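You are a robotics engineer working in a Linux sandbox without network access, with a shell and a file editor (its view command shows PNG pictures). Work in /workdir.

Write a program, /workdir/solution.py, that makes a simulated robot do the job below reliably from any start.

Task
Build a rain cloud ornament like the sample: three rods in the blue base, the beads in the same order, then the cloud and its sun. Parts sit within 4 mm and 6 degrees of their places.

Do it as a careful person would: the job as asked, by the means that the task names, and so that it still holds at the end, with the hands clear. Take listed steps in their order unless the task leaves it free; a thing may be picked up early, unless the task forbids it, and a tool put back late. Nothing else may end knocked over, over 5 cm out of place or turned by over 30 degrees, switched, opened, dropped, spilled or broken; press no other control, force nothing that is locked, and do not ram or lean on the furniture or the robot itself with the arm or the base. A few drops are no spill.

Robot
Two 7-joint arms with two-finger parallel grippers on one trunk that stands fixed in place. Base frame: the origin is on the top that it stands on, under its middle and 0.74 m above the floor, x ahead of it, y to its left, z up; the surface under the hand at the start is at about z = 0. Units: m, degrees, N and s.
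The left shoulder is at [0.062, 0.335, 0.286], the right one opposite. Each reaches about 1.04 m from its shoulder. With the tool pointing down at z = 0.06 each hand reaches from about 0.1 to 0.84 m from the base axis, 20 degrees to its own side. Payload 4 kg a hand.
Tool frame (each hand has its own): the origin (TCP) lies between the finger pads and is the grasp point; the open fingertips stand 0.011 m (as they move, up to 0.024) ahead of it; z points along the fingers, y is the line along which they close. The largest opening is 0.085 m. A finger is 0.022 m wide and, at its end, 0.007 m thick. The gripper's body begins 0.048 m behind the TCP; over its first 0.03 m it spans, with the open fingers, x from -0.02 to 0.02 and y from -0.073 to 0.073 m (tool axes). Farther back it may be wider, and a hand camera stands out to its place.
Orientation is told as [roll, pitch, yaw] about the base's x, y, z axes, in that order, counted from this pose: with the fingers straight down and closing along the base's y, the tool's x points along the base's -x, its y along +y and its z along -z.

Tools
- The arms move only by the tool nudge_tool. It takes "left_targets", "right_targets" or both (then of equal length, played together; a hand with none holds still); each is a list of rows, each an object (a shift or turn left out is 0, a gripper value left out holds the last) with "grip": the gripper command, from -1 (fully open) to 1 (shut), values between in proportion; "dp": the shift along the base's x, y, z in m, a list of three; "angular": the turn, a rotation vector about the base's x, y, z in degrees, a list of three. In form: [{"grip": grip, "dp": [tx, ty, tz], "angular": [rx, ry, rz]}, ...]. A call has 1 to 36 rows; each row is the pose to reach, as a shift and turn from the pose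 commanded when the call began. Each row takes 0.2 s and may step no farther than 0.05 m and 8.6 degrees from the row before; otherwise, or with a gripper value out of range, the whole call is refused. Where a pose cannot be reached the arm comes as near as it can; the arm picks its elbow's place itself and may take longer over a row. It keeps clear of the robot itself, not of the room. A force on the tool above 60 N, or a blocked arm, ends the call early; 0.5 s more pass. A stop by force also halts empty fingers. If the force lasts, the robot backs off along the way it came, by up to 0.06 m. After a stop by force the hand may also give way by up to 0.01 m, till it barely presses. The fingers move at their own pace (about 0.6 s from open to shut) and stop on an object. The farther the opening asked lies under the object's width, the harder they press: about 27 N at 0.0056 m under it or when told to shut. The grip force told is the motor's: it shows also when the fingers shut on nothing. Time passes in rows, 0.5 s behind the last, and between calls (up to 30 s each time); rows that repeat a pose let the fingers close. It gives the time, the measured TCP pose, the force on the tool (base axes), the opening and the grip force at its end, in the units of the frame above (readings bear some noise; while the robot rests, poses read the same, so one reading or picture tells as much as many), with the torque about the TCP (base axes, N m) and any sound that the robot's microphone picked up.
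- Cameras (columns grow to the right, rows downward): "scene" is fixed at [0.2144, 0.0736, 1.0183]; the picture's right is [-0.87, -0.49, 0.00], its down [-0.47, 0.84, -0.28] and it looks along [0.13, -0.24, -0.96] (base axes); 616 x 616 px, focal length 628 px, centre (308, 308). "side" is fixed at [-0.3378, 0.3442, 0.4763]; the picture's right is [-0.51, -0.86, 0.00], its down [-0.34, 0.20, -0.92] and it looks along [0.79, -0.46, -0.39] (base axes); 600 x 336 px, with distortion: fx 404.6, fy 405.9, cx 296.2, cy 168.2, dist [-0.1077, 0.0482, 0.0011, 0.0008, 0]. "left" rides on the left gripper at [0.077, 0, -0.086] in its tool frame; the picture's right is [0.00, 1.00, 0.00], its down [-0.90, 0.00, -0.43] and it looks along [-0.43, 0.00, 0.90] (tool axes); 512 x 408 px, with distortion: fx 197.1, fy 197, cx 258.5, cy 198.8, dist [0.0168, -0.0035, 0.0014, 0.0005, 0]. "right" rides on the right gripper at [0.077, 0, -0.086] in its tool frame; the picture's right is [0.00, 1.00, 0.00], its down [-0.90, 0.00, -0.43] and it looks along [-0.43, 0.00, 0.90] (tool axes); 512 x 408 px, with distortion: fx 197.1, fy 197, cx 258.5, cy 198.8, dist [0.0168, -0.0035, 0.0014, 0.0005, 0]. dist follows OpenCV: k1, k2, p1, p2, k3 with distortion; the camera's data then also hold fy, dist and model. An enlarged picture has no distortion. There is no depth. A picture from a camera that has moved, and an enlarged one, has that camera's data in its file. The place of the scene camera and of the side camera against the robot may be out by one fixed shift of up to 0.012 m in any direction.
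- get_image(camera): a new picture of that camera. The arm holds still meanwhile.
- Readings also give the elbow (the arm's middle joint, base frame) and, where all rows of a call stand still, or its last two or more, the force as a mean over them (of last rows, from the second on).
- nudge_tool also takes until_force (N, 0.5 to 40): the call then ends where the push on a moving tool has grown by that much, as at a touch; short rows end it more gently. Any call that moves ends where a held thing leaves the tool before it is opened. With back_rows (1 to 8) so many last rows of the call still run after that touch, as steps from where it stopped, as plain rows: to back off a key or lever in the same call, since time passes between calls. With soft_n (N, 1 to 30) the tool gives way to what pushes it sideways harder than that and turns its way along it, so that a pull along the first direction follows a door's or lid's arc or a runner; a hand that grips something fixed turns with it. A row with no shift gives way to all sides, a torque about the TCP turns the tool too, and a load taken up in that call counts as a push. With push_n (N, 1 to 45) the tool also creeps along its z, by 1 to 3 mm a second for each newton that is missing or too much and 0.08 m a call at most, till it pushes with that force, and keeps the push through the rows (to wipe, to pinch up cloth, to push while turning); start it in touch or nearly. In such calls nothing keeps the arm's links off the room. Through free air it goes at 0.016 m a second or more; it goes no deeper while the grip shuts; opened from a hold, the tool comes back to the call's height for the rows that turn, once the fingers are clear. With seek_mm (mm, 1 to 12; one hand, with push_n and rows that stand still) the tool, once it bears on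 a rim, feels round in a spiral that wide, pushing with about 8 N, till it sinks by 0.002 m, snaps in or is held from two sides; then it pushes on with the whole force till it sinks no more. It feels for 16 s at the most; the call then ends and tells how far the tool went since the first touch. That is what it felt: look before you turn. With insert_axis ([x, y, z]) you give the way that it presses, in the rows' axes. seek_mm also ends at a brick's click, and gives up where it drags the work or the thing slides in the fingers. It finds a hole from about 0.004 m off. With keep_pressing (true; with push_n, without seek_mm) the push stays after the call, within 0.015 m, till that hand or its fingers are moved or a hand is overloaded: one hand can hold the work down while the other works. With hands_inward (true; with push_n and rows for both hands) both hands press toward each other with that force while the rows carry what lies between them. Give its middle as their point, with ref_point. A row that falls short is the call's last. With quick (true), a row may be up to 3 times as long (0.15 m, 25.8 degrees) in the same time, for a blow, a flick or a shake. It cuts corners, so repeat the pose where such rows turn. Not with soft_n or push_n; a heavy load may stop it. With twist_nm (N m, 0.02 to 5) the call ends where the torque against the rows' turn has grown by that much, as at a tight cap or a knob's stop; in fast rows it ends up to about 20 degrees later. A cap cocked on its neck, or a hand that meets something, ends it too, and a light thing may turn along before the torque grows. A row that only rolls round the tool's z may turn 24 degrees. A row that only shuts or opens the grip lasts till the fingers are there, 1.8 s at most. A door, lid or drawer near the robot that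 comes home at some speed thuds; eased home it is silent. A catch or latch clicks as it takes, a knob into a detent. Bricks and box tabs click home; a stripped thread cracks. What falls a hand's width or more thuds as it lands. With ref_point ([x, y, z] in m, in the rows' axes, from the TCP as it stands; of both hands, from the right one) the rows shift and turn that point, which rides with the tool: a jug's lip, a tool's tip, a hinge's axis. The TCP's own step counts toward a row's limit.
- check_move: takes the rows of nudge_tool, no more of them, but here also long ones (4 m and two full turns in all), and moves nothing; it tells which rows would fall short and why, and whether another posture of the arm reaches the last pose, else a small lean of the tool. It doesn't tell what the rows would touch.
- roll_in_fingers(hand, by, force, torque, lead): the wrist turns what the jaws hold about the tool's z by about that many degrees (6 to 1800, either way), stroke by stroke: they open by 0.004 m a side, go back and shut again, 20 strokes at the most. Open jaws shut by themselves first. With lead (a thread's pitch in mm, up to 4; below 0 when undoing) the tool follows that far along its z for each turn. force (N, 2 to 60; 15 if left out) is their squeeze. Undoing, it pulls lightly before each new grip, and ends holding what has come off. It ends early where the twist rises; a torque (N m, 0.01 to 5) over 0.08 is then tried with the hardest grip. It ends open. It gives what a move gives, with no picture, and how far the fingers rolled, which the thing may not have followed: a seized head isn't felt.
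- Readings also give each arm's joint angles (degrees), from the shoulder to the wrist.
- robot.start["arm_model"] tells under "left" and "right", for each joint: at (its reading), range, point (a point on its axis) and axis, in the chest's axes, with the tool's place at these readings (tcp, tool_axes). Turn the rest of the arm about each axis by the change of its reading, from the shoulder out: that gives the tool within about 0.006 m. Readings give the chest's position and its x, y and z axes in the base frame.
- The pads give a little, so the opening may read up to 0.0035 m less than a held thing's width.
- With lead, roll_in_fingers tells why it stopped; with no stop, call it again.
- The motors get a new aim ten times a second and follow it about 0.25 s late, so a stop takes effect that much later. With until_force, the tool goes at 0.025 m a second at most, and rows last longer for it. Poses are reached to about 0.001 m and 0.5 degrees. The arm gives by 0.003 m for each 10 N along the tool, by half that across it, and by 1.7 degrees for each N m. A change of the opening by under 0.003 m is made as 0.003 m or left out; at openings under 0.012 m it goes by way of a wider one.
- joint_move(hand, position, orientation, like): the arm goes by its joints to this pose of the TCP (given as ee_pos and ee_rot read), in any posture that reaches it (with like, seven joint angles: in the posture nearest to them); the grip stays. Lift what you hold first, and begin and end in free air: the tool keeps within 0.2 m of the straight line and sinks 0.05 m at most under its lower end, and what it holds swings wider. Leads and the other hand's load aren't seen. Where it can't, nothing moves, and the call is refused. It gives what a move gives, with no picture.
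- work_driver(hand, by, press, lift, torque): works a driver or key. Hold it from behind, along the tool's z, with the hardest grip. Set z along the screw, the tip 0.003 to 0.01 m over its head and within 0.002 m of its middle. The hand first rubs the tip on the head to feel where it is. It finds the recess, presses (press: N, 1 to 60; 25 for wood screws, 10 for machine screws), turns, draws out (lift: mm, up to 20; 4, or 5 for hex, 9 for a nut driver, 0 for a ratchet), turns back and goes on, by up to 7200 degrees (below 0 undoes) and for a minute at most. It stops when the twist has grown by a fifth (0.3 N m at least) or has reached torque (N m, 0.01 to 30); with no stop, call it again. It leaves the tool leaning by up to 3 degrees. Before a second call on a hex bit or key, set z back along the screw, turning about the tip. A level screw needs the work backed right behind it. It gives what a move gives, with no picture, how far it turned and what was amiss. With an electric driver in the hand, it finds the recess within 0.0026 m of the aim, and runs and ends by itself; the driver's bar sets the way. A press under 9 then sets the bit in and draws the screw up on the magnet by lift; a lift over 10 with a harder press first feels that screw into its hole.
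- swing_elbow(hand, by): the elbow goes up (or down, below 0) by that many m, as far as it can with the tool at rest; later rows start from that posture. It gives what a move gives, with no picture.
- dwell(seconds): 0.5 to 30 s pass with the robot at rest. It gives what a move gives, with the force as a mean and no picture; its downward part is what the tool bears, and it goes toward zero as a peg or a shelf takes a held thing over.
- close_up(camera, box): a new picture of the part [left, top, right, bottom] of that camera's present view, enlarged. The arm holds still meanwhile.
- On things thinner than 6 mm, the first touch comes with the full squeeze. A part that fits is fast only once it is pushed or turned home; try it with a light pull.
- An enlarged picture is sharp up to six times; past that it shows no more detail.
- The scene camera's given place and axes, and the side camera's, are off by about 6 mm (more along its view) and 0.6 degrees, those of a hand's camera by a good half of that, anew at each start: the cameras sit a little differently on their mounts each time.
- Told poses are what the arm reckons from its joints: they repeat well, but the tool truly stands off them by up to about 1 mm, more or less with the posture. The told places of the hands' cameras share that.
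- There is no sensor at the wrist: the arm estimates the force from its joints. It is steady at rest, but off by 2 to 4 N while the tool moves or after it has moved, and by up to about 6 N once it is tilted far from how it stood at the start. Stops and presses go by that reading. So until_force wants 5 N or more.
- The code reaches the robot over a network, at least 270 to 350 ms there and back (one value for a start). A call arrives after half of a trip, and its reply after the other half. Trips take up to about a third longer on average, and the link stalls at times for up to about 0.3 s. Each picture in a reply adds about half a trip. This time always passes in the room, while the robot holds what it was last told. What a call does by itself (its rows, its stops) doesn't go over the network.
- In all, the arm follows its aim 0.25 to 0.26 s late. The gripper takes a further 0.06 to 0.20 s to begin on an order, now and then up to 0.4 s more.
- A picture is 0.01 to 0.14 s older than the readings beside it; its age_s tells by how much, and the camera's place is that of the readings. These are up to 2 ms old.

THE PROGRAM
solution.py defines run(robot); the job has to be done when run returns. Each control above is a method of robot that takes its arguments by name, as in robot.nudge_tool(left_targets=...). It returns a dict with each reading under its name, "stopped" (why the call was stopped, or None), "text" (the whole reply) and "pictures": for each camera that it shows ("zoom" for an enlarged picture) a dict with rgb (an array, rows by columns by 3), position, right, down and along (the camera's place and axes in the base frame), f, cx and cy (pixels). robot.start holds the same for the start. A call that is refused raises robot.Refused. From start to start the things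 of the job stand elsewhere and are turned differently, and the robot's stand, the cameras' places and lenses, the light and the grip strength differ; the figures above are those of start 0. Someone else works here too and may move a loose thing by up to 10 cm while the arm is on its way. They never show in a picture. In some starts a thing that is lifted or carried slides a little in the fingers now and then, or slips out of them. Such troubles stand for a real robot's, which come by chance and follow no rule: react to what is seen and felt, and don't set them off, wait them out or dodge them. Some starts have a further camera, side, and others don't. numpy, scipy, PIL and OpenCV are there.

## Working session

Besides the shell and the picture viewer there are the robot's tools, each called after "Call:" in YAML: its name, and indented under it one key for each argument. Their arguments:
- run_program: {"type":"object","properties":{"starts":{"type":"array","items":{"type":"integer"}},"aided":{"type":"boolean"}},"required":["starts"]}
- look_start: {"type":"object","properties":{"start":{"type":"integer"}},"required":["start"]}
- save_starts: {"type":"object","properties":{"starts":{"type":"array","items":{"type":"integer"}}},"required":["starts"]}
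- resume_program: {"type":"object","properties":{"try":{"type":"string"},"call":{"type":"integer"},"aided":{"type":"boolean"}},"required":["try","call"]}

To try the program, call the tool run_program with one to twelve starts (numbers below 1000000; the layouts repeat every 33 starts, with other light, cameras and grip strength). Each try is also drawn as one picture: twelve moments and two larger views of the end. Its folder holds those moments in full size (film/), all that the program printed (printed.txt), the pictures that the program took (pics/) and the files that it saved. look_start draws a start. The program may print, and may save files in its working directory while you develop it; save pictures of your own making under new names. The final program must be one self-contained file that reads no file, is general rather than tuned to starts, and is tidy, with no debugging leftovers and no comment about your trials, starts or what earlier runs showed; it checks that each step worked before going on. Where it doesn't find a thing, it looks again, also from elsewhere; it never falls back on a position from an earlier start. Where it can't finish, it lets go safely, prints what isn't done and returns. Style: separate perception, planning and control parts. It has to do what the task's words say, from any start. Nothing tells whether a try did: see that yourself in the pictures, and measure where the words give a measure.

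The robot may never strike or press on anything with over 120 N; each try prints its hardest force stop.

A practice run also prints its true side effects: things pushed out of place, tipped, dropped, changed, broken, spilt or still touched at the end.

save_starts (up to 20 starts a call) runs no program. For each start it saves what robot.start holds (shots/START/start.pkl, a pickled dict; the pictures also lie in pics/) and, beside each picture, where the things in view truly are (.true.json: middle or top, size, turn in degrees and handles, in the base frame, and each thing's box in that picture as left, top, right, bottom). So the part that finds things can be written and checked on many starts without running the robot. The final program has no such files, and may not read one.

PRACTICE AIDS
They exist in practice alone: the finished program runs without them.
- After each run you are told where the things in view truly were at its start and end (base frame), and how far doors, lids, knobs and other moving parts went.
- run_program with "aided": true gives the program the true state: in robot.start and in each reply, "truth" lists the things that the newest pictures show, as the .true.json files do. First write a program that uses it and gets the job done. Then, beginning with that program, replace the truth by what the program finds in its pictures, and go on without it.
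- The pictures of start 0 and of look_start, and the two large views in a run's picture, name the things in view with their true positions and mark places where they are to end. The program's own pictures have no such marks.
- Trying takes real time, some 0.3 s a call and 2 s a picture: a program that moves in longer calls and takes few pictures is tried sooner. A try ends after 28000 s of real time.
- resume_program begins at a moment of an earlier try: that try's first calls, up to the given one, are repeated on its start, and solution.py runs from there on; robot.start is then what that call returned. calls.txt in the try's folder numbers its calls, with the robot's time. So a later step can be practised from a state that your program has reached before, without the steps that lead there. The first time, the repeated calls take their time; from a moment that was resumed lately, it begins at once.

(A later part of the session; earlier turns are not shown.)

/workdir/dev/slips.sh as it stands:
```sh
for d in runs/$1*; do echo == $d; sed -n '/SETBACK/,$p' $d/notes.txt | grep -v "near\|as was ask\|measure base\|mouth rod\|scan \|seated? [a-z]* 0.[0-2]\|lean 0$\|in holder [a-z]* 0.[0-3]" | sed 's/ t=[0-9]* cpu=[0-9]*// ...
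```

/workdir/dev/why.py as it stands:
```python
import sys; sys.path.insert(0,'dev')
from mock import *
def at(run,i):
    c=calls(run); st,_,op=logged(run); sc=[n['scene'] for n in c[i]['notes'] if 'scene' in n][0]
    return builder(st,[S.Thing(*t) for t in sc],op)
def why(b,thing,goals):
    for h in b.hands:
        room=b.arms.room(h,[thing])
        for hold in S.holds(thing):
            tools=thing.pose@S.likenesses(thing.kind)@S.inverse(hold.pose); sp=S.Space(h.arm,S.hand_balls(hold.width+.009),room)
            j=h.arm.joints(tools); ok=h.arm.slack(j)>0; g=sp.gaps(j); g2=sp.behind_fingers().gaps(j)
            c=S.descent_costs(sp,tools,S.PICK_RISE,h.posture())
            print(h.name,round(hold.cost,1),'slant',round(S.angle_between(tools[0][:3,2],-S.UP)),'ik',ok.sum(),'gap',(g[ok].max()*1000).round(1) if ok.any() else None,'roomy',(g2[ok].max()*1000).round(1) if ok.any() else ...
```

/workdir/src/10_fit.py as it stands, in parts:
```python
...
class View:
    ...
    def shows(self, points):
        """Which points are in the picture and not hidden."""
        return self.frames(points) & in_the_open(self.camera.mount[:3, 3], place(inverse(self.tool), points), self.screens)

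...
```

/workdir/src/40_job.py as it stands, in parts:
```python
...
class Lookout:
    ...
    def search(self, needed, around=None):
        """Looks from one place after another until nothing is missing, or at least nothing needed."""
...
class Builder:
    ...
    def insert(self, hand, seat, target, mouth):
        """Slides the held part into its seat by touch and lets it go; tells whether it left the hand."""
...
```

```bash
cd /workdir && sed -n '/^\[131/,/^\[266/p' runs/014_start12/notes.txt | grep "PLAN\|held\|grip\|measure" | sed 's/ t=[0-9]* cpu=[0-9]*//; s/  */ /g' | cut -c1-85 | grep -v stopped; sed -n '/^\[203/,/^\[222/p' runs/014_start26/notes.txt | grep -v near | sed 's/ t=[0-9]* cpu=[0-9]*//; s/  */ /g' | cut -c1-85; python - <<'E'
import sys; sys.path.insert(0,'dev')
from why import *
import re
def ids(r,pat,lo=0): return [i for i in (int(re.match(r'\[(\d+)',l).group(1)) for l in open(f'runs/{r}/notes.txt') if re.search(pat,l)) if i>lo]
a=ids('014_start12','held rod',200)[0]; b=ids('014_start26','held sun')[0]
shows(S,[('014_start12',[a,a+1]),('014_start26',[b,b+1]),('014_start5',ids('014_start5','in holder sun',194)[:2]),('014_start11',ids('014_start11','in holder sun',240)[:1]),('014_start12',ids('014_start12','in holder sun',340)[:1])],4,0.6)
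E
```

```text
[131] PLAN rod left 4.9 slant 23 open 0.022 [ 250.4 -397.8 30.1]
[137] measure rod 0.91 116 [-0.5 0.7 -0.1] z 28.7 lean 89
[141] grip 0.0061 [ 0.1 0.1 -5.8]
[150] held rod 0.17 44 [ 4.1 -0.9 -0.4] [0. 0.8 0.1] w 0.0061
[151] measure base 0.74 112 [-0.4 0.6 -1.2] z -0.2 lean 0
[160] held rod 0.66 44 [ 2.9 -2. 5.3] [ 0.1 -2.1 -0.4] w 0.0061
[161] measure base 0.75 111 [ 0.4 -1.4 0.4] z 0.2 lean 0
[172] held rod 0.61 44 [ 0.5 -0.2 -0.9] [ 0. 0.4 -0. ] w 0.0061
[173] measure base 0.78 123 [-0.3 1.8 -0.4] z -0.2 lean 0
[182] measure base 0.93 186 [-0.9 -0. 0.3] z 0.2 lean 0
[185] measure base 0.92 185 [ 0.6 -0.8 0.7] z 0.9 lean 0
[199] PLAN rod left 8.4 slant 30 open 0.01 [ 209.4 -338.5 3.6]
[204] measure rod 0.87 130 [ 1. 0.3 -0.9] z 2.0 lean 90
[209] grip 0.0061 [-0.6 -0.4 -0.9]
[219] held rod 0.6 48 [-1. -0.5 3.7] [ 0.2 -2.7 -0.3] w 0.0061
[220] measure base 0.79 149 [-0.9 0.6 -0.7] z -0.2 lean 0
[228] held rod 0.67 48 [ 0.1 -0.8 1.3] [ 0.3 -0.6 -0.5] w 0.0061
[229] measure base 0.79 152 [0.2 0.2 0.3] z 0.1 lean 0
[237] held rod 0.65 48 [-0.1 -0. 2.4] [ 0. -1.6 -0. ] w 0.0061
[238] measure base 0.8 151 [-0.1 -0.6 0.2] z 0.2 lean 0
[247] held rod 0.67 48 [ 1.3 0.4 -0.6] [-0.2 1.1 0.2] w 0.0061
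[248] measure base 0.83 154 [ 0.1 0.4 -0.4] z -0.1 lean 0
[258] held rod 0.34 40 [-5.2 -1.2 -1.8] [ 0.2 -1.1 -0.3] w 0.0061
[259] measure base 0.83 151 [-0. -0.2 -0.2] z -0.3 lean 0
[203] fallen sun 0.73 0.71 427 [ 314.4 -321. 4.6] 88.7
[203] scan right missing [] 9
[203] PLAN sun left 5.3 slant 3 open 0.0555 [ 314.4 -321. 4.6]
[207] measure sun 0.6 275 [ 0.6 0.6 -1. ] z 2.6 lean 89
[211] grip 0.0368 [ 1. -0.5 -1.8]
[215] REFUSED joint_move it found no way there; nothing moved
[219] held sun 0.71 240 [-1.4 -0.3 6.4] [ 1. 0.3 -0.1] w 0.0368
[220] measure base 0.0 0 [0. 0. 0.] z -0.3 lean 0
[220] SETBACK the base is not where it was
[227] large base 0.64 0.52 1.0
[227] scan right missing ['base'] 9
[231] large base 0.62 0.59 1.0
[231] scan right missing ['base'] 9
[235] large base 0.91 0.85 1.0
[235] scan right missing [] 9
[237] measure base 0.9 175 [-0.1 0.5 0.1] z 1.2 lean 0
[237] base side -1 -168.9418633265724
[241] REFUSED joint_move it found no way there; nothing moved
[244] held sun 0.74 237 [ 0.1 0.1 -0.3] [0.7 0.1 0.1] w 0.0368
[245] measure base 0.0 0 [0. 0. 0.] z 1.2 lean 0
[245] SETBACK the base is not where it was
[252] large base 0.56 0.43 0.93
[252] scan right missing ['base'] 9
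[256] large base 0.62 0.58 1.0
[256] scan right missing ['base'] 9
[260] large base 0.91 0.84 1.0
[260] scan right missing [] 9
[262] measure base 0.91 173 [0.2 0.4 0.9] z 1.7 lean 0
[262] base side -1 -168.9687202478065
[266] REFUSED joint_move it found no way there; nothing moved
[269] held sun 0.74 237 [-0. 0. -0.] [ 0.3 -0.1 0. ] w 0.0368
[270] measure base 0.0 0 [0. 0. 0.] z 1.7 lean 0
[270] SETBACK the base is not where it was
[277] large base 0.59 0.44 0.93
[277] scan right missing ['base'] 9
[281] large base 0.62 0.58 1.0
[281] scan right missing ['base'] 9
[285] large base 0.89 0.85 1.0
[285] scan right missing [] 9
[287] measure base 0.9 174 [-0. 0.3 0.2] z 1.2 lean 0
[287] base side -1 -168.94830285303948
[291] REFUSED joint_move it found no way there; nothing moved
[294] held sun 0.74 237 [-0. 0. -0.] [ 0.2 -0. 0. ] w 0.0368
[295] measure base 0.0 0 [0. 0. 0.] z 1.2 lean 0
[295] SETBACK the base is not where it was
[302] large base 0.58 0.45 0.93
[302] scan right missing ['base'] 9
[306] large base 0.61 0.57 1.0
[306] scan right missing ['base'] 9
[310] large base 0.92 0.84 1.0
[310] scan right missing [] 9
[312] measure base 0.9 174 [0.4 0.3 0.5] z 1.4 lean 0
[312] base side 1 11.049184769539083
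[316] REFUSED joint_move it found no way there; nothing moved
[319] held sun 0.74 237 [-0. -0. 0.] [ 0.1 -0.1 -0. ] w 0.0368
[320] measure base 0.0 0 [0. 0. 0.] z 1.4 lean 0
[320] SETBACK the base is not where it was
[327] large base 0.58 0.42 0.93
[327] scan right missing ['base'] 9
[331] large base 0.62 0.58 1.0
[331] scan right missing ['base'] 9
[335] large base 0.92 0.85 1.0
[335] scan right missing [] 9
[337] measure base 0.9 174 [0.5 0.4 0.6] z 1.6 lean 0
[337] base side -1 -168.96466897241365
[341] REFUSED joint_move it found no way there; nothing moved
[344] held sun 0.74 237 [-0. -0. 0.] [-0. -0. -0.] w 0.0368
[345] measure base 0.0 0 [0. 0. 0.] z 1.6 lean 0
[345] SETBACK the base is not where it was
[352] large base 0.57 0.43 0.94
[352] scan right missing ['base'] 9
[356] large base 0.61 0.58 1.0
[356] scan right missing ['base'] 9
[360] large base 0.88 0.84 1.0
[360] scan right missing [] 9
[362] measure base 0.9 175 [0.4 0.4 0.3] z 1.2 lean 0
[362] base side -1 -168.94297583647113
[366] REFUSED joint_move it found no way there; nothing moved
[369] held sun 0.74 237 [-0. -0. -0.] [-0. 0. 0.] w 0.0368
[370] measure base 0.0 0 [0. 0. 0.] z 1.2 lean 0
[370] SETBACK the base is not where it was
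[378] measure sun 0.72 269 [-0.1 0.2 -0.7] z 2.4 lean 89
```

View /workdir/view/a.png

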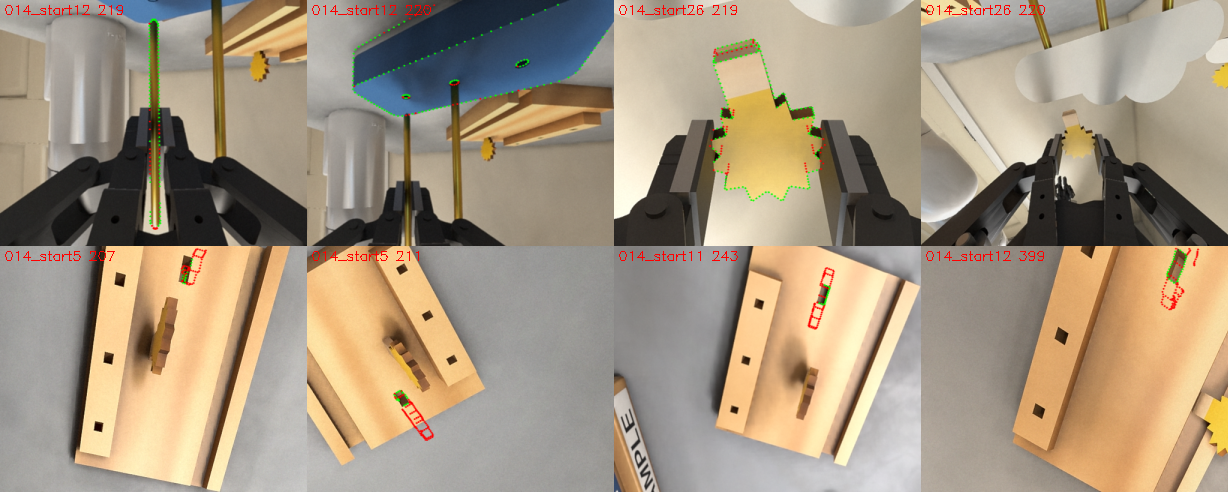

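```bash
cd /workdir && wc -l src/* && cat src/00_head.py src/05_shapes.py src/06_models.py
```

```text
   149 src/00_head.py
    89 src/05_shapes.py
    44 src/06_models.py
   236 src/10_fit.py
   304 src/12_scene.py
   473 src/20_planning.py
   201 src/30_control.py
   596 src/40_job.py
  2092 total
"""Builds the rain cloud ornament after its sample: rods, beads, cloud and sun."""
import contextlib
import copy
import itertools
from collections import Counter
from dataclasses import dataclass

import cv2
import numpy as np
from scipy import ndimage
from scipy.spatial.transform import Rotation

# ======================================================================================
# Geometry and the shapes of the parts (metres, degrees; a pose is a 4 x 4 matrix)
# ======================================================================================

MM = 0.001
UP = np.array([0.0, 0.0, 1.0])


def shift(x=0.0, y=0.0, z=0.0):
    pose = np.eye(4)
    pose[:3, 3] = x, y, z
    return pose


def turn(x=0.0, y=0.0, z=0.0):
    """The pose turned by this rotation vector."""
    pose = np.eye(4)
    pose[:3, :3] = cv2.Rodrigues(np.radians([x, y, z]).astype(float))[0]
    return pose


def place(pose, points):
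    """Points of a frame, told in the frame in which its pose is given."""
    return np.asarray(points, float) @ pose[:3, :3].T + pose[:3, 3]


def inverse(pose):
    return np.linalg.inv(pose)


def length(vectors):
    return np.linalg.norm(vectors, axis=-1)


def unit(vectors):
    return vectors / np.maximum(length(vectors), 1e-12)[..., None]


def bearing(vector):
    return np.degrees(np.arctan2(vector[1], vector[0]))


def angle_between(a, b):
    return np.degrees(np.arccos(np.clip(unit(a) @ unit(b), -1, 1)))


def turn_between(start, end):
    """The rotation vector, in the outer frame, that leads from one pose to the other."""
    return Rotation.from_matrix(end[:3, :3] @ start[:3, :3].T).as_rotvec(degrees=True)


def raised(pose, height):
    return shift(z=height) @ pose


def swung(pose, point, spin):
    """A pose turned about a point by a rotation vector, both told in the outer frame."""
    return shift(*point) @ turn(*spin) @ shift(*-point) @ pose


def straight_line(start, end, step=0.04, turn_step=7.5):
    """Evenly spaced poses after start, up to and including end."""
    way, spin = end[:3, 3] - start[:3, 3], turn_between(start, end)
    count = int(max(length(way) / step, length(spin) / turn_step)) + 1
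    return [shift(*(way * part)) @ swung(start, start[:3, 3], spin * part) for part in np.arange(1, count + 1) / count]


TOOL_DOWN = turn(y=180)
MOUNT = shift(0.0768, 0, -0.0864) @ turn(y=-25.48) @ turn(z=90)  # a hand's camera in its tool frame

# Every part's frame has its origin in the middle of its foot, z up and x along its length.
# The lettered front of the base looks along -y, and the cloud's slot is at its +x end.
BASE_SIZE = np.array([150, 72, 30]) * MM
HOLES = np.array([[-42, 0, 30], [0, 0, 30], [42, 0, 30]]) * MM
HOLE_DEPTH = 24 * MM
ROD_LENGTH = 132 * MM
BEAD_HEIGHT = 27 * MM
BEAD_BELLY = 9 * MM
POCKET_DEPTH = 16 * MM
SLOT = np.array([41.9, 0, 36.1]) * MM
SLOT_DEPTH = 14 * MM
ROD_TOP = BASE_SIZE[2] - HOLE_DEPTH + ROD_LENGTH
CLOUD_SEAT = shift(z=ROD_TOP - POCKET_DEPTH)
SUN_IN_CLOUD = shift(*SLOT) @ shift(z=-SLOT_DEPTH)
BASE_IN_SAMPLE = shift(z=40 * MM)
RODS_IN_HOLDER = [shift(x * MM, 50 * MM, 10 * MM) for x in (-55, -10, 35)]
SUN_IN_HOLDER = shift(55 * MM, 5 * MM, 10 * MM)


def bead_seat(rod, level):
    return shift(*HOLES[rod]) @ shift(z=level * BEAD_HEIGHT)


# How each part can rest on a flat surface, with its middle over the origin.
RESTS = {
    "bead": [shift(), shift(z=10.7 * MM) @ turn(y=109) @ shift(z=-12.5 * MM)],
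    "cloud": [shift()] + [shift(z=7.4 * MM) @ turn(x=face) @ shift(z=-29 * MM) for face in (90, -90)],
    "rod": [shift(z=3 * MM) @ turn(y=90) @ shift(z=-ROD_LENGTH / 2)],
    "sun": [shift(z=3 * MM) @ turn(x=90) @ shift(z=-39 * MM), shift()],
}

# Rounded boxes that enclose each kind of thing: middle, half sizes, rounding (mm).
SOLIDS = {
    "base": [((0, 0, 15), (75, 36, 15), 0)],
    "rod": [((0, 0, 66), (0, 0, 63), 3)],
    "bead": [((0, 0, 12.5), (0, 0, 3.5), 12.5)],
    "cloud": [((0, 0, 18), (72.5, 7.5, 18), 0), ((-29, 0, 45), (22, 7.5, 13), 0), ((6, 0, 41), (18, 7.5, 10), 0)],
    "sun": [((0, 0, 39), (19, 3, 19), 0), ((0, 0, 10), (7, 3, 10), 0)],
    "holder": [((0, 0, 12.5), (85, 65, 12.5), 0), ((-10, 50, 20), (65, 12.5, 20), 0)],
    "board": [((0, 0, 6), (75, 75, 6), 0)] + [((x, y, 14), (0, 0, 4), 2.5)
                                              for x in (-48, 0, 48) for y in (-48, 0, 48)],
    "sample": [((0, 0, 20), (90, 50, 20), 0), ((0, 0, 55), (75, 36, 15), 2), ((0, 0, 157), (70, 10, 85), 6)],
}


@dataclass(eq=False)
class Thing:
    kind: str
    pose: np.ndarray
    colour: str = ""
    seat: np.ndarray = None  # its pose in the base's frame, once it is part of the ornament

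    @property
    def middle(self):
        return place(self.pose, np.array(SOLIDS[self.kind][0][0]) * MM)

    @property
    def lean(self):
        return angle_between(self.pose[:3, 2], UP)

    def __str__(self):
        return f"{self.colour} {self.kind}".strip()


class Setback(Exception):
    """A step did not work out; the scene has to be looked at afresh."""



@dataclass
class Shape:
    """What a thing shows to a camera.

    An edge row holds a point, the edge's direction and the normals of the two faces that meet
    there; creases are the edges that show even where they are not on the outline. A wall row
    holds a corner and two sides of a face that may hide edges.
    """
    edges: np.ndarray
    creases: np.ndarray
    walls: np.ndarray

    def __add__(self, other):
        return Shape(np.r_[self.edges, other.edges], np.r_[self.creases, other.creases],
                     np.r_[self.walls, other.walls])

    def at(self, pose):
        edges, walls = self.edges @ pose[:3, :3].T, self.walls @ pose[:3, :3].T
        edges[:, 0] += pose[:3, 3]
        walls[:, 0] += pose[:3, 3]
        return Shape(edges, self.creases, walls)

    def between(self, low, high):
        """Only the edges between two heights."""
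        kept = (self.edges[:, 0, 2] > low) & (self.edges[:, 0, 2] < high)
        return Shape(self.edges[kept], self.creases[kept], self.walls)


def edge_rows(starts, ends, normals, other_normals, spacing):
    rows = []
    for start, end, *faces in zip(*(np.reshape(a, (-1, 3)) for a in (starts, ends, normals, other_normals))):
        count = max(1, round(length(end - start) / spacing))
        rows += [((start + (end - start) * (k + 0.5) / count) * MM, unit(end - start), *faces) for k in range(count)]
    return np.array(rows)


def skin(rings, spacing):
    """The closed surface over anticlockwise rings of points (mm), from the lowest ring up."""
    onward = np.roll(rings, -1, axis=1)
    sides = unit(np.cross((onward - rings)[:-1], np.diff(rings, axis=0)))
    cap = np.broadcast_to(UP, sides[:1].shape)
    edges = np.r_[edge_rows(rings, onward, np.r_[-cap, sides], np.r_[sides, cap], spacing),
                  edge_rows(rings[:-1], rings[1:], np.roll(sides, 1, axis=1), sides, spacing)]
    return Shape(edges, (edges[:, 2] * edges[:, 3]).sum(axis=1) < 0.75, np.empty((0, 3, 3)))


def prism(outline, low, high, spacing):
    rings = np.array([np.c_[outline, np.full(len(outline), z)] for z in (low, high)], float)
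    shape = skin(rings, spacing)
    shape.walls = np.stack([rings[0], np.roll(rings[0], -1, axis=0) - rings[0], rings[1] - rings[0]], axis=1) * MM
    return shape


def plate(outline, thickness, spacing):
    """A cut-out that stands upright in the x-z plane."""
    return prism(outline, -thickness / 2, thickness / 2, spacing).at(turn(x=90))


def lathe(profile, sides, spacing):
    return skin(np.array([np.c_[circle(0, 0, r, sides), np.full(sides, z)] for z, r in profile]), spacing)


def wire(points, spacing, facing=(1, 0, 0)):
    """Edges from point to point (mm) that show from one side."""
    normals = np.broadcast_to(facing, points[1:].shape)
    edges = edge_rows(points[:-1], points[1:], normals, normals, spacing)
    return Shape(edges, np.ones(len(edges), bool), np.empty((0, 3, 3)))


def rim(outline, height, spacing):
    """The edge of an opening in a top face."""
    return wire(np.c_[np.r_[outline, outline[:1]], np.full(len(outline) + 1, height)], spacing, UP)


def arc(x, y, radius, start, end, count):
    angles = np.radians(np.linspace(start, end, count))
    return np.c_[x + radius * np.cos(angles), y + radius * np.sin(angles)]


def circle(x, y, radius, sides):
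    return arc(x, y, radius, 0, 360 - 360 / sides, sides)


def rectangle(left, right, near, far):
    return np.array([(left, near), (right, near), (right, far), (left, far)])


def finger_shape():
    """The pads of the wide open fingers and the ridge of the palm, in the tool frame."""
    pad = plate(np.vstack([[(-11.9, -26.1), (12.5, -26.1)], arc(3.4, 2.8, 9.1, 0, 90, 6),
                           arc(-2.8, 2.8, 9.1, 90, 180, 6)]), 5.1, 1.5)
    ridge = np.array([(10.65, y, -49.1 if y else -51.2) for y in (-14.7, -7.4, 0, 7.4, 14.7)])
    return pad.at(shift(y=45.7 * MM)) + pad.at(shift(y=-45.7 * MM)) + wire(ridge, 1)


def make_shapes():
    corners = [(65, 26, 0), (-65, 26, 90), (-65, -26, 180), (65, -26, 270)]
    block = prism(np.vstack([arc(x, y, 10, start, start + 90, 4) for x, y, start in corners]), 0, 30, 4)
    rod = lathe([(0, 1.25), (2.7, 3), (129.3, 3), (132, 1.25)], 16, 2.5)
    rod_ends = rod.between(-1, 4 * MM) + rod.between(ROD_LENGTH - 4 * MM, 1)
    bead = lathe([(0, 8.4), (3.6, 11.1), (8.9, 12.5), (14.6, 11.8), (21.7, 8.7), (27, 5.45)], 24, 2.5)
    bead.creases &= bead.edges[:, 0, 2] > MM
    cloud = plate(np.vstack([arc(55.7, 18.05, 18.05, -90, 90, 19), arc(5.5, 30.4, 20.9, 16, 120, 12),
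                             arc(-28.6, 33.85, 24.4, 31, 170, 16), arc(-55.8, 17.15, 17.15, 81, 270, 19)]), 14.7, 3)
    star = np.where(np.arange(21) % 2, 15.6, 21)[:, None] * arc(0, 0, 1, -60, 240, 21) + (0, 39)
    taper = np.array([np.c_[rectangle(-x, x, -y, y), np.full(4, z)] for x, y, z in ((6, 2, 0), (7, 3, 2.5))])
    sun = plate(np.vstack([[(7, 2.5), (7, 22.4)], star, [(-7, 22.4), (-7, 2.5)]]), 6, 1.5) + skin(taper, 1.5)
    slot = rim(rectangle(-7.2, 7.2, -3.1, 3.1), 0, 1).at(shift(*SLOT))
    return {
        "fingers": finger_shape(),
        "base": sum((rim(circle(x, 0, 3.2, 12), 29.2, 4) for x in HOLES[:, 0] / MM), block),
        "rod": rod + rod_ends,
        "rod tip": rod.between(ROD_LENGTH - 20 * MM, 1),
        "rod ends": rod_ends,
        "bead": bead + rim(circle(0, 0, 3.5, 16), 27, 2) + rim(circle(0, 0, 3.5, 16), -1, 2).at(turn(x=180)),
        "cloud": cloud + slot,
        "sun": sun,
        "sun head": sun.between(SLOT_DEPTH + 3 * MM, 1),
        "board": prism(rectangle(-75, 75, -75, 75), 0, 12, 6),
        "holder": (prism(rectangle(-85, 85, -37.3, 65), 0, 24.8, 6) + prism(rectangle(-85, 85, -65, -52.3), 0, 24.8, 6)
                   + prism(rectangle(-75, 55, 38, 62), 24.8, 40, 4)).between(0.001, 1),
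        "sample": prism(rectangle(-90, 90, -50, 50), 0, 40, 6) + (block + cloud.at(CLOUD_SEAT)).at(BASE_IN_SAMPLE),
    }


SHAPES = make_shapes()
HEADS = {"rod": "rod tip", "sun": "sun head"}  # what is looked for of a part that stands in a hole


def outline_points(kind, pose):
    return place(pose, SHAPES[kind].edges[::3, 0])
```

```bash
cd /workdir && cat src/10_fit.py
```

```text
# ======================================================================================
# Perception
# ======================================================================================


@dataclass
class Camera:
    """What has been learnt about a hand's camera: its seat on the hand and its colour cast."""
    mount: np.ndarray
    cast: np.ndarray


def sample_at(image, pixels):
    """The image's values at pixels (rows x columns x 2); zero outside it."""
    pixels = np.clip(pixels, -9, 9999).astype(np.float32)
    return cv2.remap(image, pixels, None, cv2.INTER_LINEAR, borderMode=cv2.BORDER_CONSTANT)


def in_the_open(eye, points, balls):
    """Which points have none of the balls (x, y, z, radius) between them and an eye."""
    rays, middles = points - eye, balls[:, :3] - eye
    along = unit(rays) @ middles.T
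    hit = length(middles) ** 2 - along ** 2 < balls[:, 3] ** 2
    return ~(hit & (along > 0) & (along < length(rays)[:, None])).any(axis=1)


class View:
    """An enlarged picture from a hand's camera, with its edges and colours worked out."""

    def __init__(self, picture, camera, opening, tcp):
        told = np.eye(4)
        told[:3] = np.transpose([picture[key] for key in ("right", "down", "along", "position")])
        told[:3, :3] = Rotation.from_matrix(told[:3, :3]).as_matrix()
        self.tool, self.camera = told @ inverse(MOUNT), camera
        self.tool[:3, 3] = tcp
        self.focal, self.centre = picture["f"], np.array([picture["cx"], picture["cy"]]) - 0.5
        self.rgb = cv2.GaussianBlur(np.float32(picture["rgb"]), (0, 0), 0.9)
        self.size = np.array(self.rgb.shape[1::-1])
        self.screens = finger_balls(opening)  # what hides things from this view, in the tool frame
        self._find_edges(self.rgb)

    def _find_edges(self, image):
        """Keeps each pixel's contrast and the direction across it, the latter at twice its angle."""
        dx, dy = (cv2.Sobel(image, -1, *order, scale=1 / 8) for order in ((1, 0), (0, 1)))
        xx, yy, xy = (dx * dx).mean(axis=2), (dy * dy).mean(axis=2), (dx * dy).mean(axis=2)
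        self.contrast = np.sqrt(xx + yy)
        noise = 2 * np.median(self.contrast) + 0.5
        self.grain = np.dstack([xx - yy, 2 * xy]) / (xx + yy + noise ** 2)[..., None]
        angle = np.arctan2(2 * xy, xx - yy) / 2
        across, pixels = np.dstack([np.cos(angle), np.sin(angle)]), np.dstack(np.indices(angle.shape)[::-1])
        beside = np.maximum(sample_at(self.contrast, pixels + across), sample_at(self.contrast, pixels - across))
        self.crests = (self.contrast >= beside) & (self.contrast > noise)
        self._spread = None, None

    def spread_edges(self, blur):
        """The directions of the edges, spread over about so many pixels."""
        blur = 1.3 ** round(np.log(max(blur, 1)) / np.log(1.3))
        if self._spread[0] != blur:
            field = cv2.GaussianBlur(self.grain * self.crests[..., None], (0, 0), blur) * np.float32(2.5 * blur)
            self._spread = blur, field / np.maximum(length(field), 1)[..., None]
        return self._spread[1]

    @property
    def pose(self):
        return self.tool @ self.camera.mount

    def project(self, points):
        local = place(inverse(self.pose), points)
        return self.centre + self.focal * local[..., :2] / np.maximum(local[..., 2:], 1e-4)

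    def scale(self, point):
        """Pixels per metre at a point."""
        return self.focal / max(place(inverse(self.pose), point)[2], 0.02)

    def frames(self, points, margin=4):
        pixels = self.project(points)
        return ((pixels > margin) & (pixels < self.size - 1 - margin)).all(axis=-1)

    def shows(self, points):
        """Which points are in the picture and not hidden."""
        return self.frames(points) & in_the_open(self.camera.mount[:3, 3], place(inverse(self.tool), points), self.screens)

    def past(self, things):
        """The same view, with these things also hiding what is behind them."""
        view = copy.copy(self)
        for thing in things:
            balls = thing_balls(thing.kind, inverse(self.tool) @ thing.pose)
            near = self.frames(place(self.tool, balls[:, :3]), -0.02 * self.scale(thing.middle))
            view.screens = np.r_[view.screens, balls[near]]
        return view

    def without_edges(self, things):
        """The same view, with the edges of these things left out of its coarse searches."""
        kept = np.uint8(self.crests)
        for thing in things:
            for pixel in self.project(place(thing.pose, visible_edges(SHAPES[thing.kind], thing.pose, self)[0])):
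                cv2.circle(kept, np.int32(np.rint(pixel)), int(3 * MM * self.scale(thing.middle)) + 1, 0, -1)
        view = copy.copy(self)
        view.crests, view._spread = kept > 0, (None, None)
        return view

    def by_tint(self):
        """The same view with the edges of its yellowness, which brass has but not its gleam and shadow."""
        tones = np.log(self.rgb + 8) - np.float32(self.camera.cast)
        view = copy.copy(self)
        view._find_edges(200 * np.clip(tones[..., :2] - tones[..., 2:], 0, 0.8))
        return view

    def tones(self, points):
        """Logarithms of red, green and blue at points (rows x columns x 3), free of colour cast."""
        return np.log(sample_at(self.rgb, self.project(points)) + 8) - self.camera.cast


def visible_edges(shape, pose, view):
    """The points and directions of the edges that a view shows of a shape at a pose."""
    points, directions, one, other = shape.edges.transpose(1, 0, 2)
    sight = unit(place(inverse(pose), view.pose[:3, 3]) - points)
    facing = np.array([(one * sight).sum(axis=1), (other * sight).sum(axis=1)])
    outline = (facing.max(axis=0) > 0) & (facing.min(axis=0) <= 0)
    seen = np.flatnonzero(outline | shape.creases & (facing.min(axis=0) > 0.1))
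    seen = seen[view.shows(place(pose, points[seen]))]
    corners, first, second = shape.walls.transpose(1, 0, 2)
    normals = np.cross(first, second)
    offsets = points[seen, None] - corners
    reach = -(offsets * normals).sum(axis=2) / (sight[seen] @ normals.T + 1e-15)
    hits = offsets + reach[..., None] * sight[seen, None]
    within = [np.abs((hits * side).sum(axis=2) / length(side) ** 2 - 0.5) < 0.5 for side in (first, second)]
    seen = seen[~((reach > 0.5 * MM) & within[0] & within[1]).any(axis=1)]
    return points[seen], directions[seen]


def drawn(view, pose, points, directions):
    """Edges as a view pictures them: pixels, normals, and the normals at twice their angle."""
    pixels = view.project(place(pose, points))
    along = unit(view.project(place(pose, points + directions * 1e-4)) - pixels)
    x, y = -along[:, 1], along[:, 0]
    return pixels, np.c_[x, y], np.c_[x * x - y * y, 2 * x * y]


def nearest_edges(view, pixels, normals, doubled, reach):
    """How far along each normal the picture has a matching edge, and how clear that is (0 to 1)."""
    steps = np.arange(-np.ceil(reach) - 1, np.ceil(reach) + 2)
    line = pixels[:, None] + steps[:, None] * normals[:, None]
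    contrast = sample_at(view.contrast, line)
    clear = np.clip((sample_at(view.grain, line) * doubled[:, None]).sum(axis=2) * 2 - 0.7, 0, 1)[:, 1:-1]
    before, here, after = contrast[:, :-2], contrast[:, 1:-1], contrast[:, 2:]
    clear *= (here >= before) & (here > after)
    offsets = steps[1:-1] + np.clip(0.5 * (after - before) / np.maximum(2 * here - before - after, 1e-6), -1, 1)
    best = np.arange(len(pixels)), (clear * here ** 0.4 * np.exp(-1.5 * (offsets / reach) ** 2)).argmax(axis=1)
    return offsets[best], clear[best]


@dataclass
class Match:
    """A fitted pose, the share of the shape's edges that were found there, and how many were sought."""
    pose: np.ndarray
    quality: float = 0.0
    count: int = 0


def best_first(matches):
    """The matches that are worth a closer look."""
    return sorted((match for match in matches if match.quality > 0.42), key=lambda match: -match.quality)


@dataclass
class Freedom:
    """How far a pose is likely to be off: shifts (mm) and turns (degrees) in the axes of a frame."""
    shifts: tuple
    turns: tuple
    frame: np.ndarray = None  # without one, the base's axes at the middle of the shape


RESTING = Freedom((50, 50, 1), (0.2, 0.2, 20))
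FALLEN = Freedom((50, 50, 15), (12, 12, 20))


def best_offset(shape, pose, views, offsets, step):
    """The score of the shift, among offsets about step apart, at which a shape's edges fit best."""
    scores, count = np.zeros(len(offsets)), 0
    for view in views:
        points, directions = visible_edges(shape, pose, view)
        if len(points):
            sparse = slice(None, None, len(points) // 150 + 1)
            doubled = drawn(view, pose, points[sparse], directions[sparse])[2]
            field = view.spread_edges(0.7 * step * view.scale(pose[:3, 3]))
            found = sample_at(field, view.project(place(pose, points[sparse]) + offsets[:, None]))
            scores += (found * doubled).sum(axis=2).mean(axis=1) * len(points)
            count += len(points)
    return scores.max() / (count + 10), offsets[scores.argmax()]


def refine(shape, guess, views, freedom, offset=(0, 0, 0), slack=2 * MM):
    """Draws a shape, from a guess shifted by offset, onto the edges within slack of it."""
    frame = shift(*place(guess, shape.edges[:, 0].mean(axis=0))) if freedom.frame is None else freedom.frame
    spread = np.r_[np.multiply(freedom.shifts, MM), freedom.turns]
    change = np.r_[offset @ frame[:3, :3], 0, 0, 0] / spread
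    local = inverse(frame) @ guess

    def posed(amounts):
        return frame @ shift(*(amounts * spread)[:3]) @ turn(*(amounts * spread)[3:]) @ local

    for narrowing in (1, 1, 0.7, 0.5, 0.3, 0.15, 0, 0):
        pose, nudged = posed(change), [posed(change + nudge) for nudge in np.eye(6) * 1e-4]
        stiffness, pull, found = np.eye(6), -change, []
        for view in views:
            points, directions = visible_edges(shape, pose, view)
            if not len(points):
                continue
            scale = view.scale(place(pose, points.mean(axis=0)))
            reach = 1.5 + scale * (0.2 * MM + slack * narrowing)
            pixels, normals, doubled = drawn(view, pose, points, directions)
            misses, clear = nearest_edges(view, pixels, normals, doubled, reach)
            slopes = ((view.project([place(p, points) for p in nudged]) - pixels) * normals).sum(axis=2) / 1e-4
            weights = clear / (1 + (2.5 * misses / reach) ** 2) * min(1, 80 / len(points)) * (2 / reach)
            stiffness, pull = stiffness + (slopes * weights) @ slopes.T, pull + slopes @ (weights * misses)
            found += list(clear * np.exp(-(misses / reach * 1.3) ** 4))
        change = change + np.linalg.solve(stiffness, pull)
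    return Match(posed(change), np.sum(found) / (len(found) + 5), len(found))


def grid(reach, step, axes=np.eye(3)[:2]):
    """Offsets about step apart along some axes, out to reach (one value, or one for each axis)."""
    spans = [np.arange(-round(r / step), round(r / step) + 1) * step for r in np.broadcast_to(reach, len(axes))]
    return np.array(list(itertools.product(*spans))) @ axes


def locate(shape, guesses, views, freedom, reach, step, axes=np.eye(3)[:2]):
    """The best match of a shape within reach of any of the guessed poses."""
    offsets = grid(reach, step, axes)
    tries = sorted(((*best_offset(shape, guess, views, offsets, step), guess) for guess in guesses),
                   key=lambda attempt: -attempt[0])
    return max((refine(shape, guess, views, freedom, offset, step) for _, offset, guess in tries[:4]),
               key=lambda match: match.quality)
```

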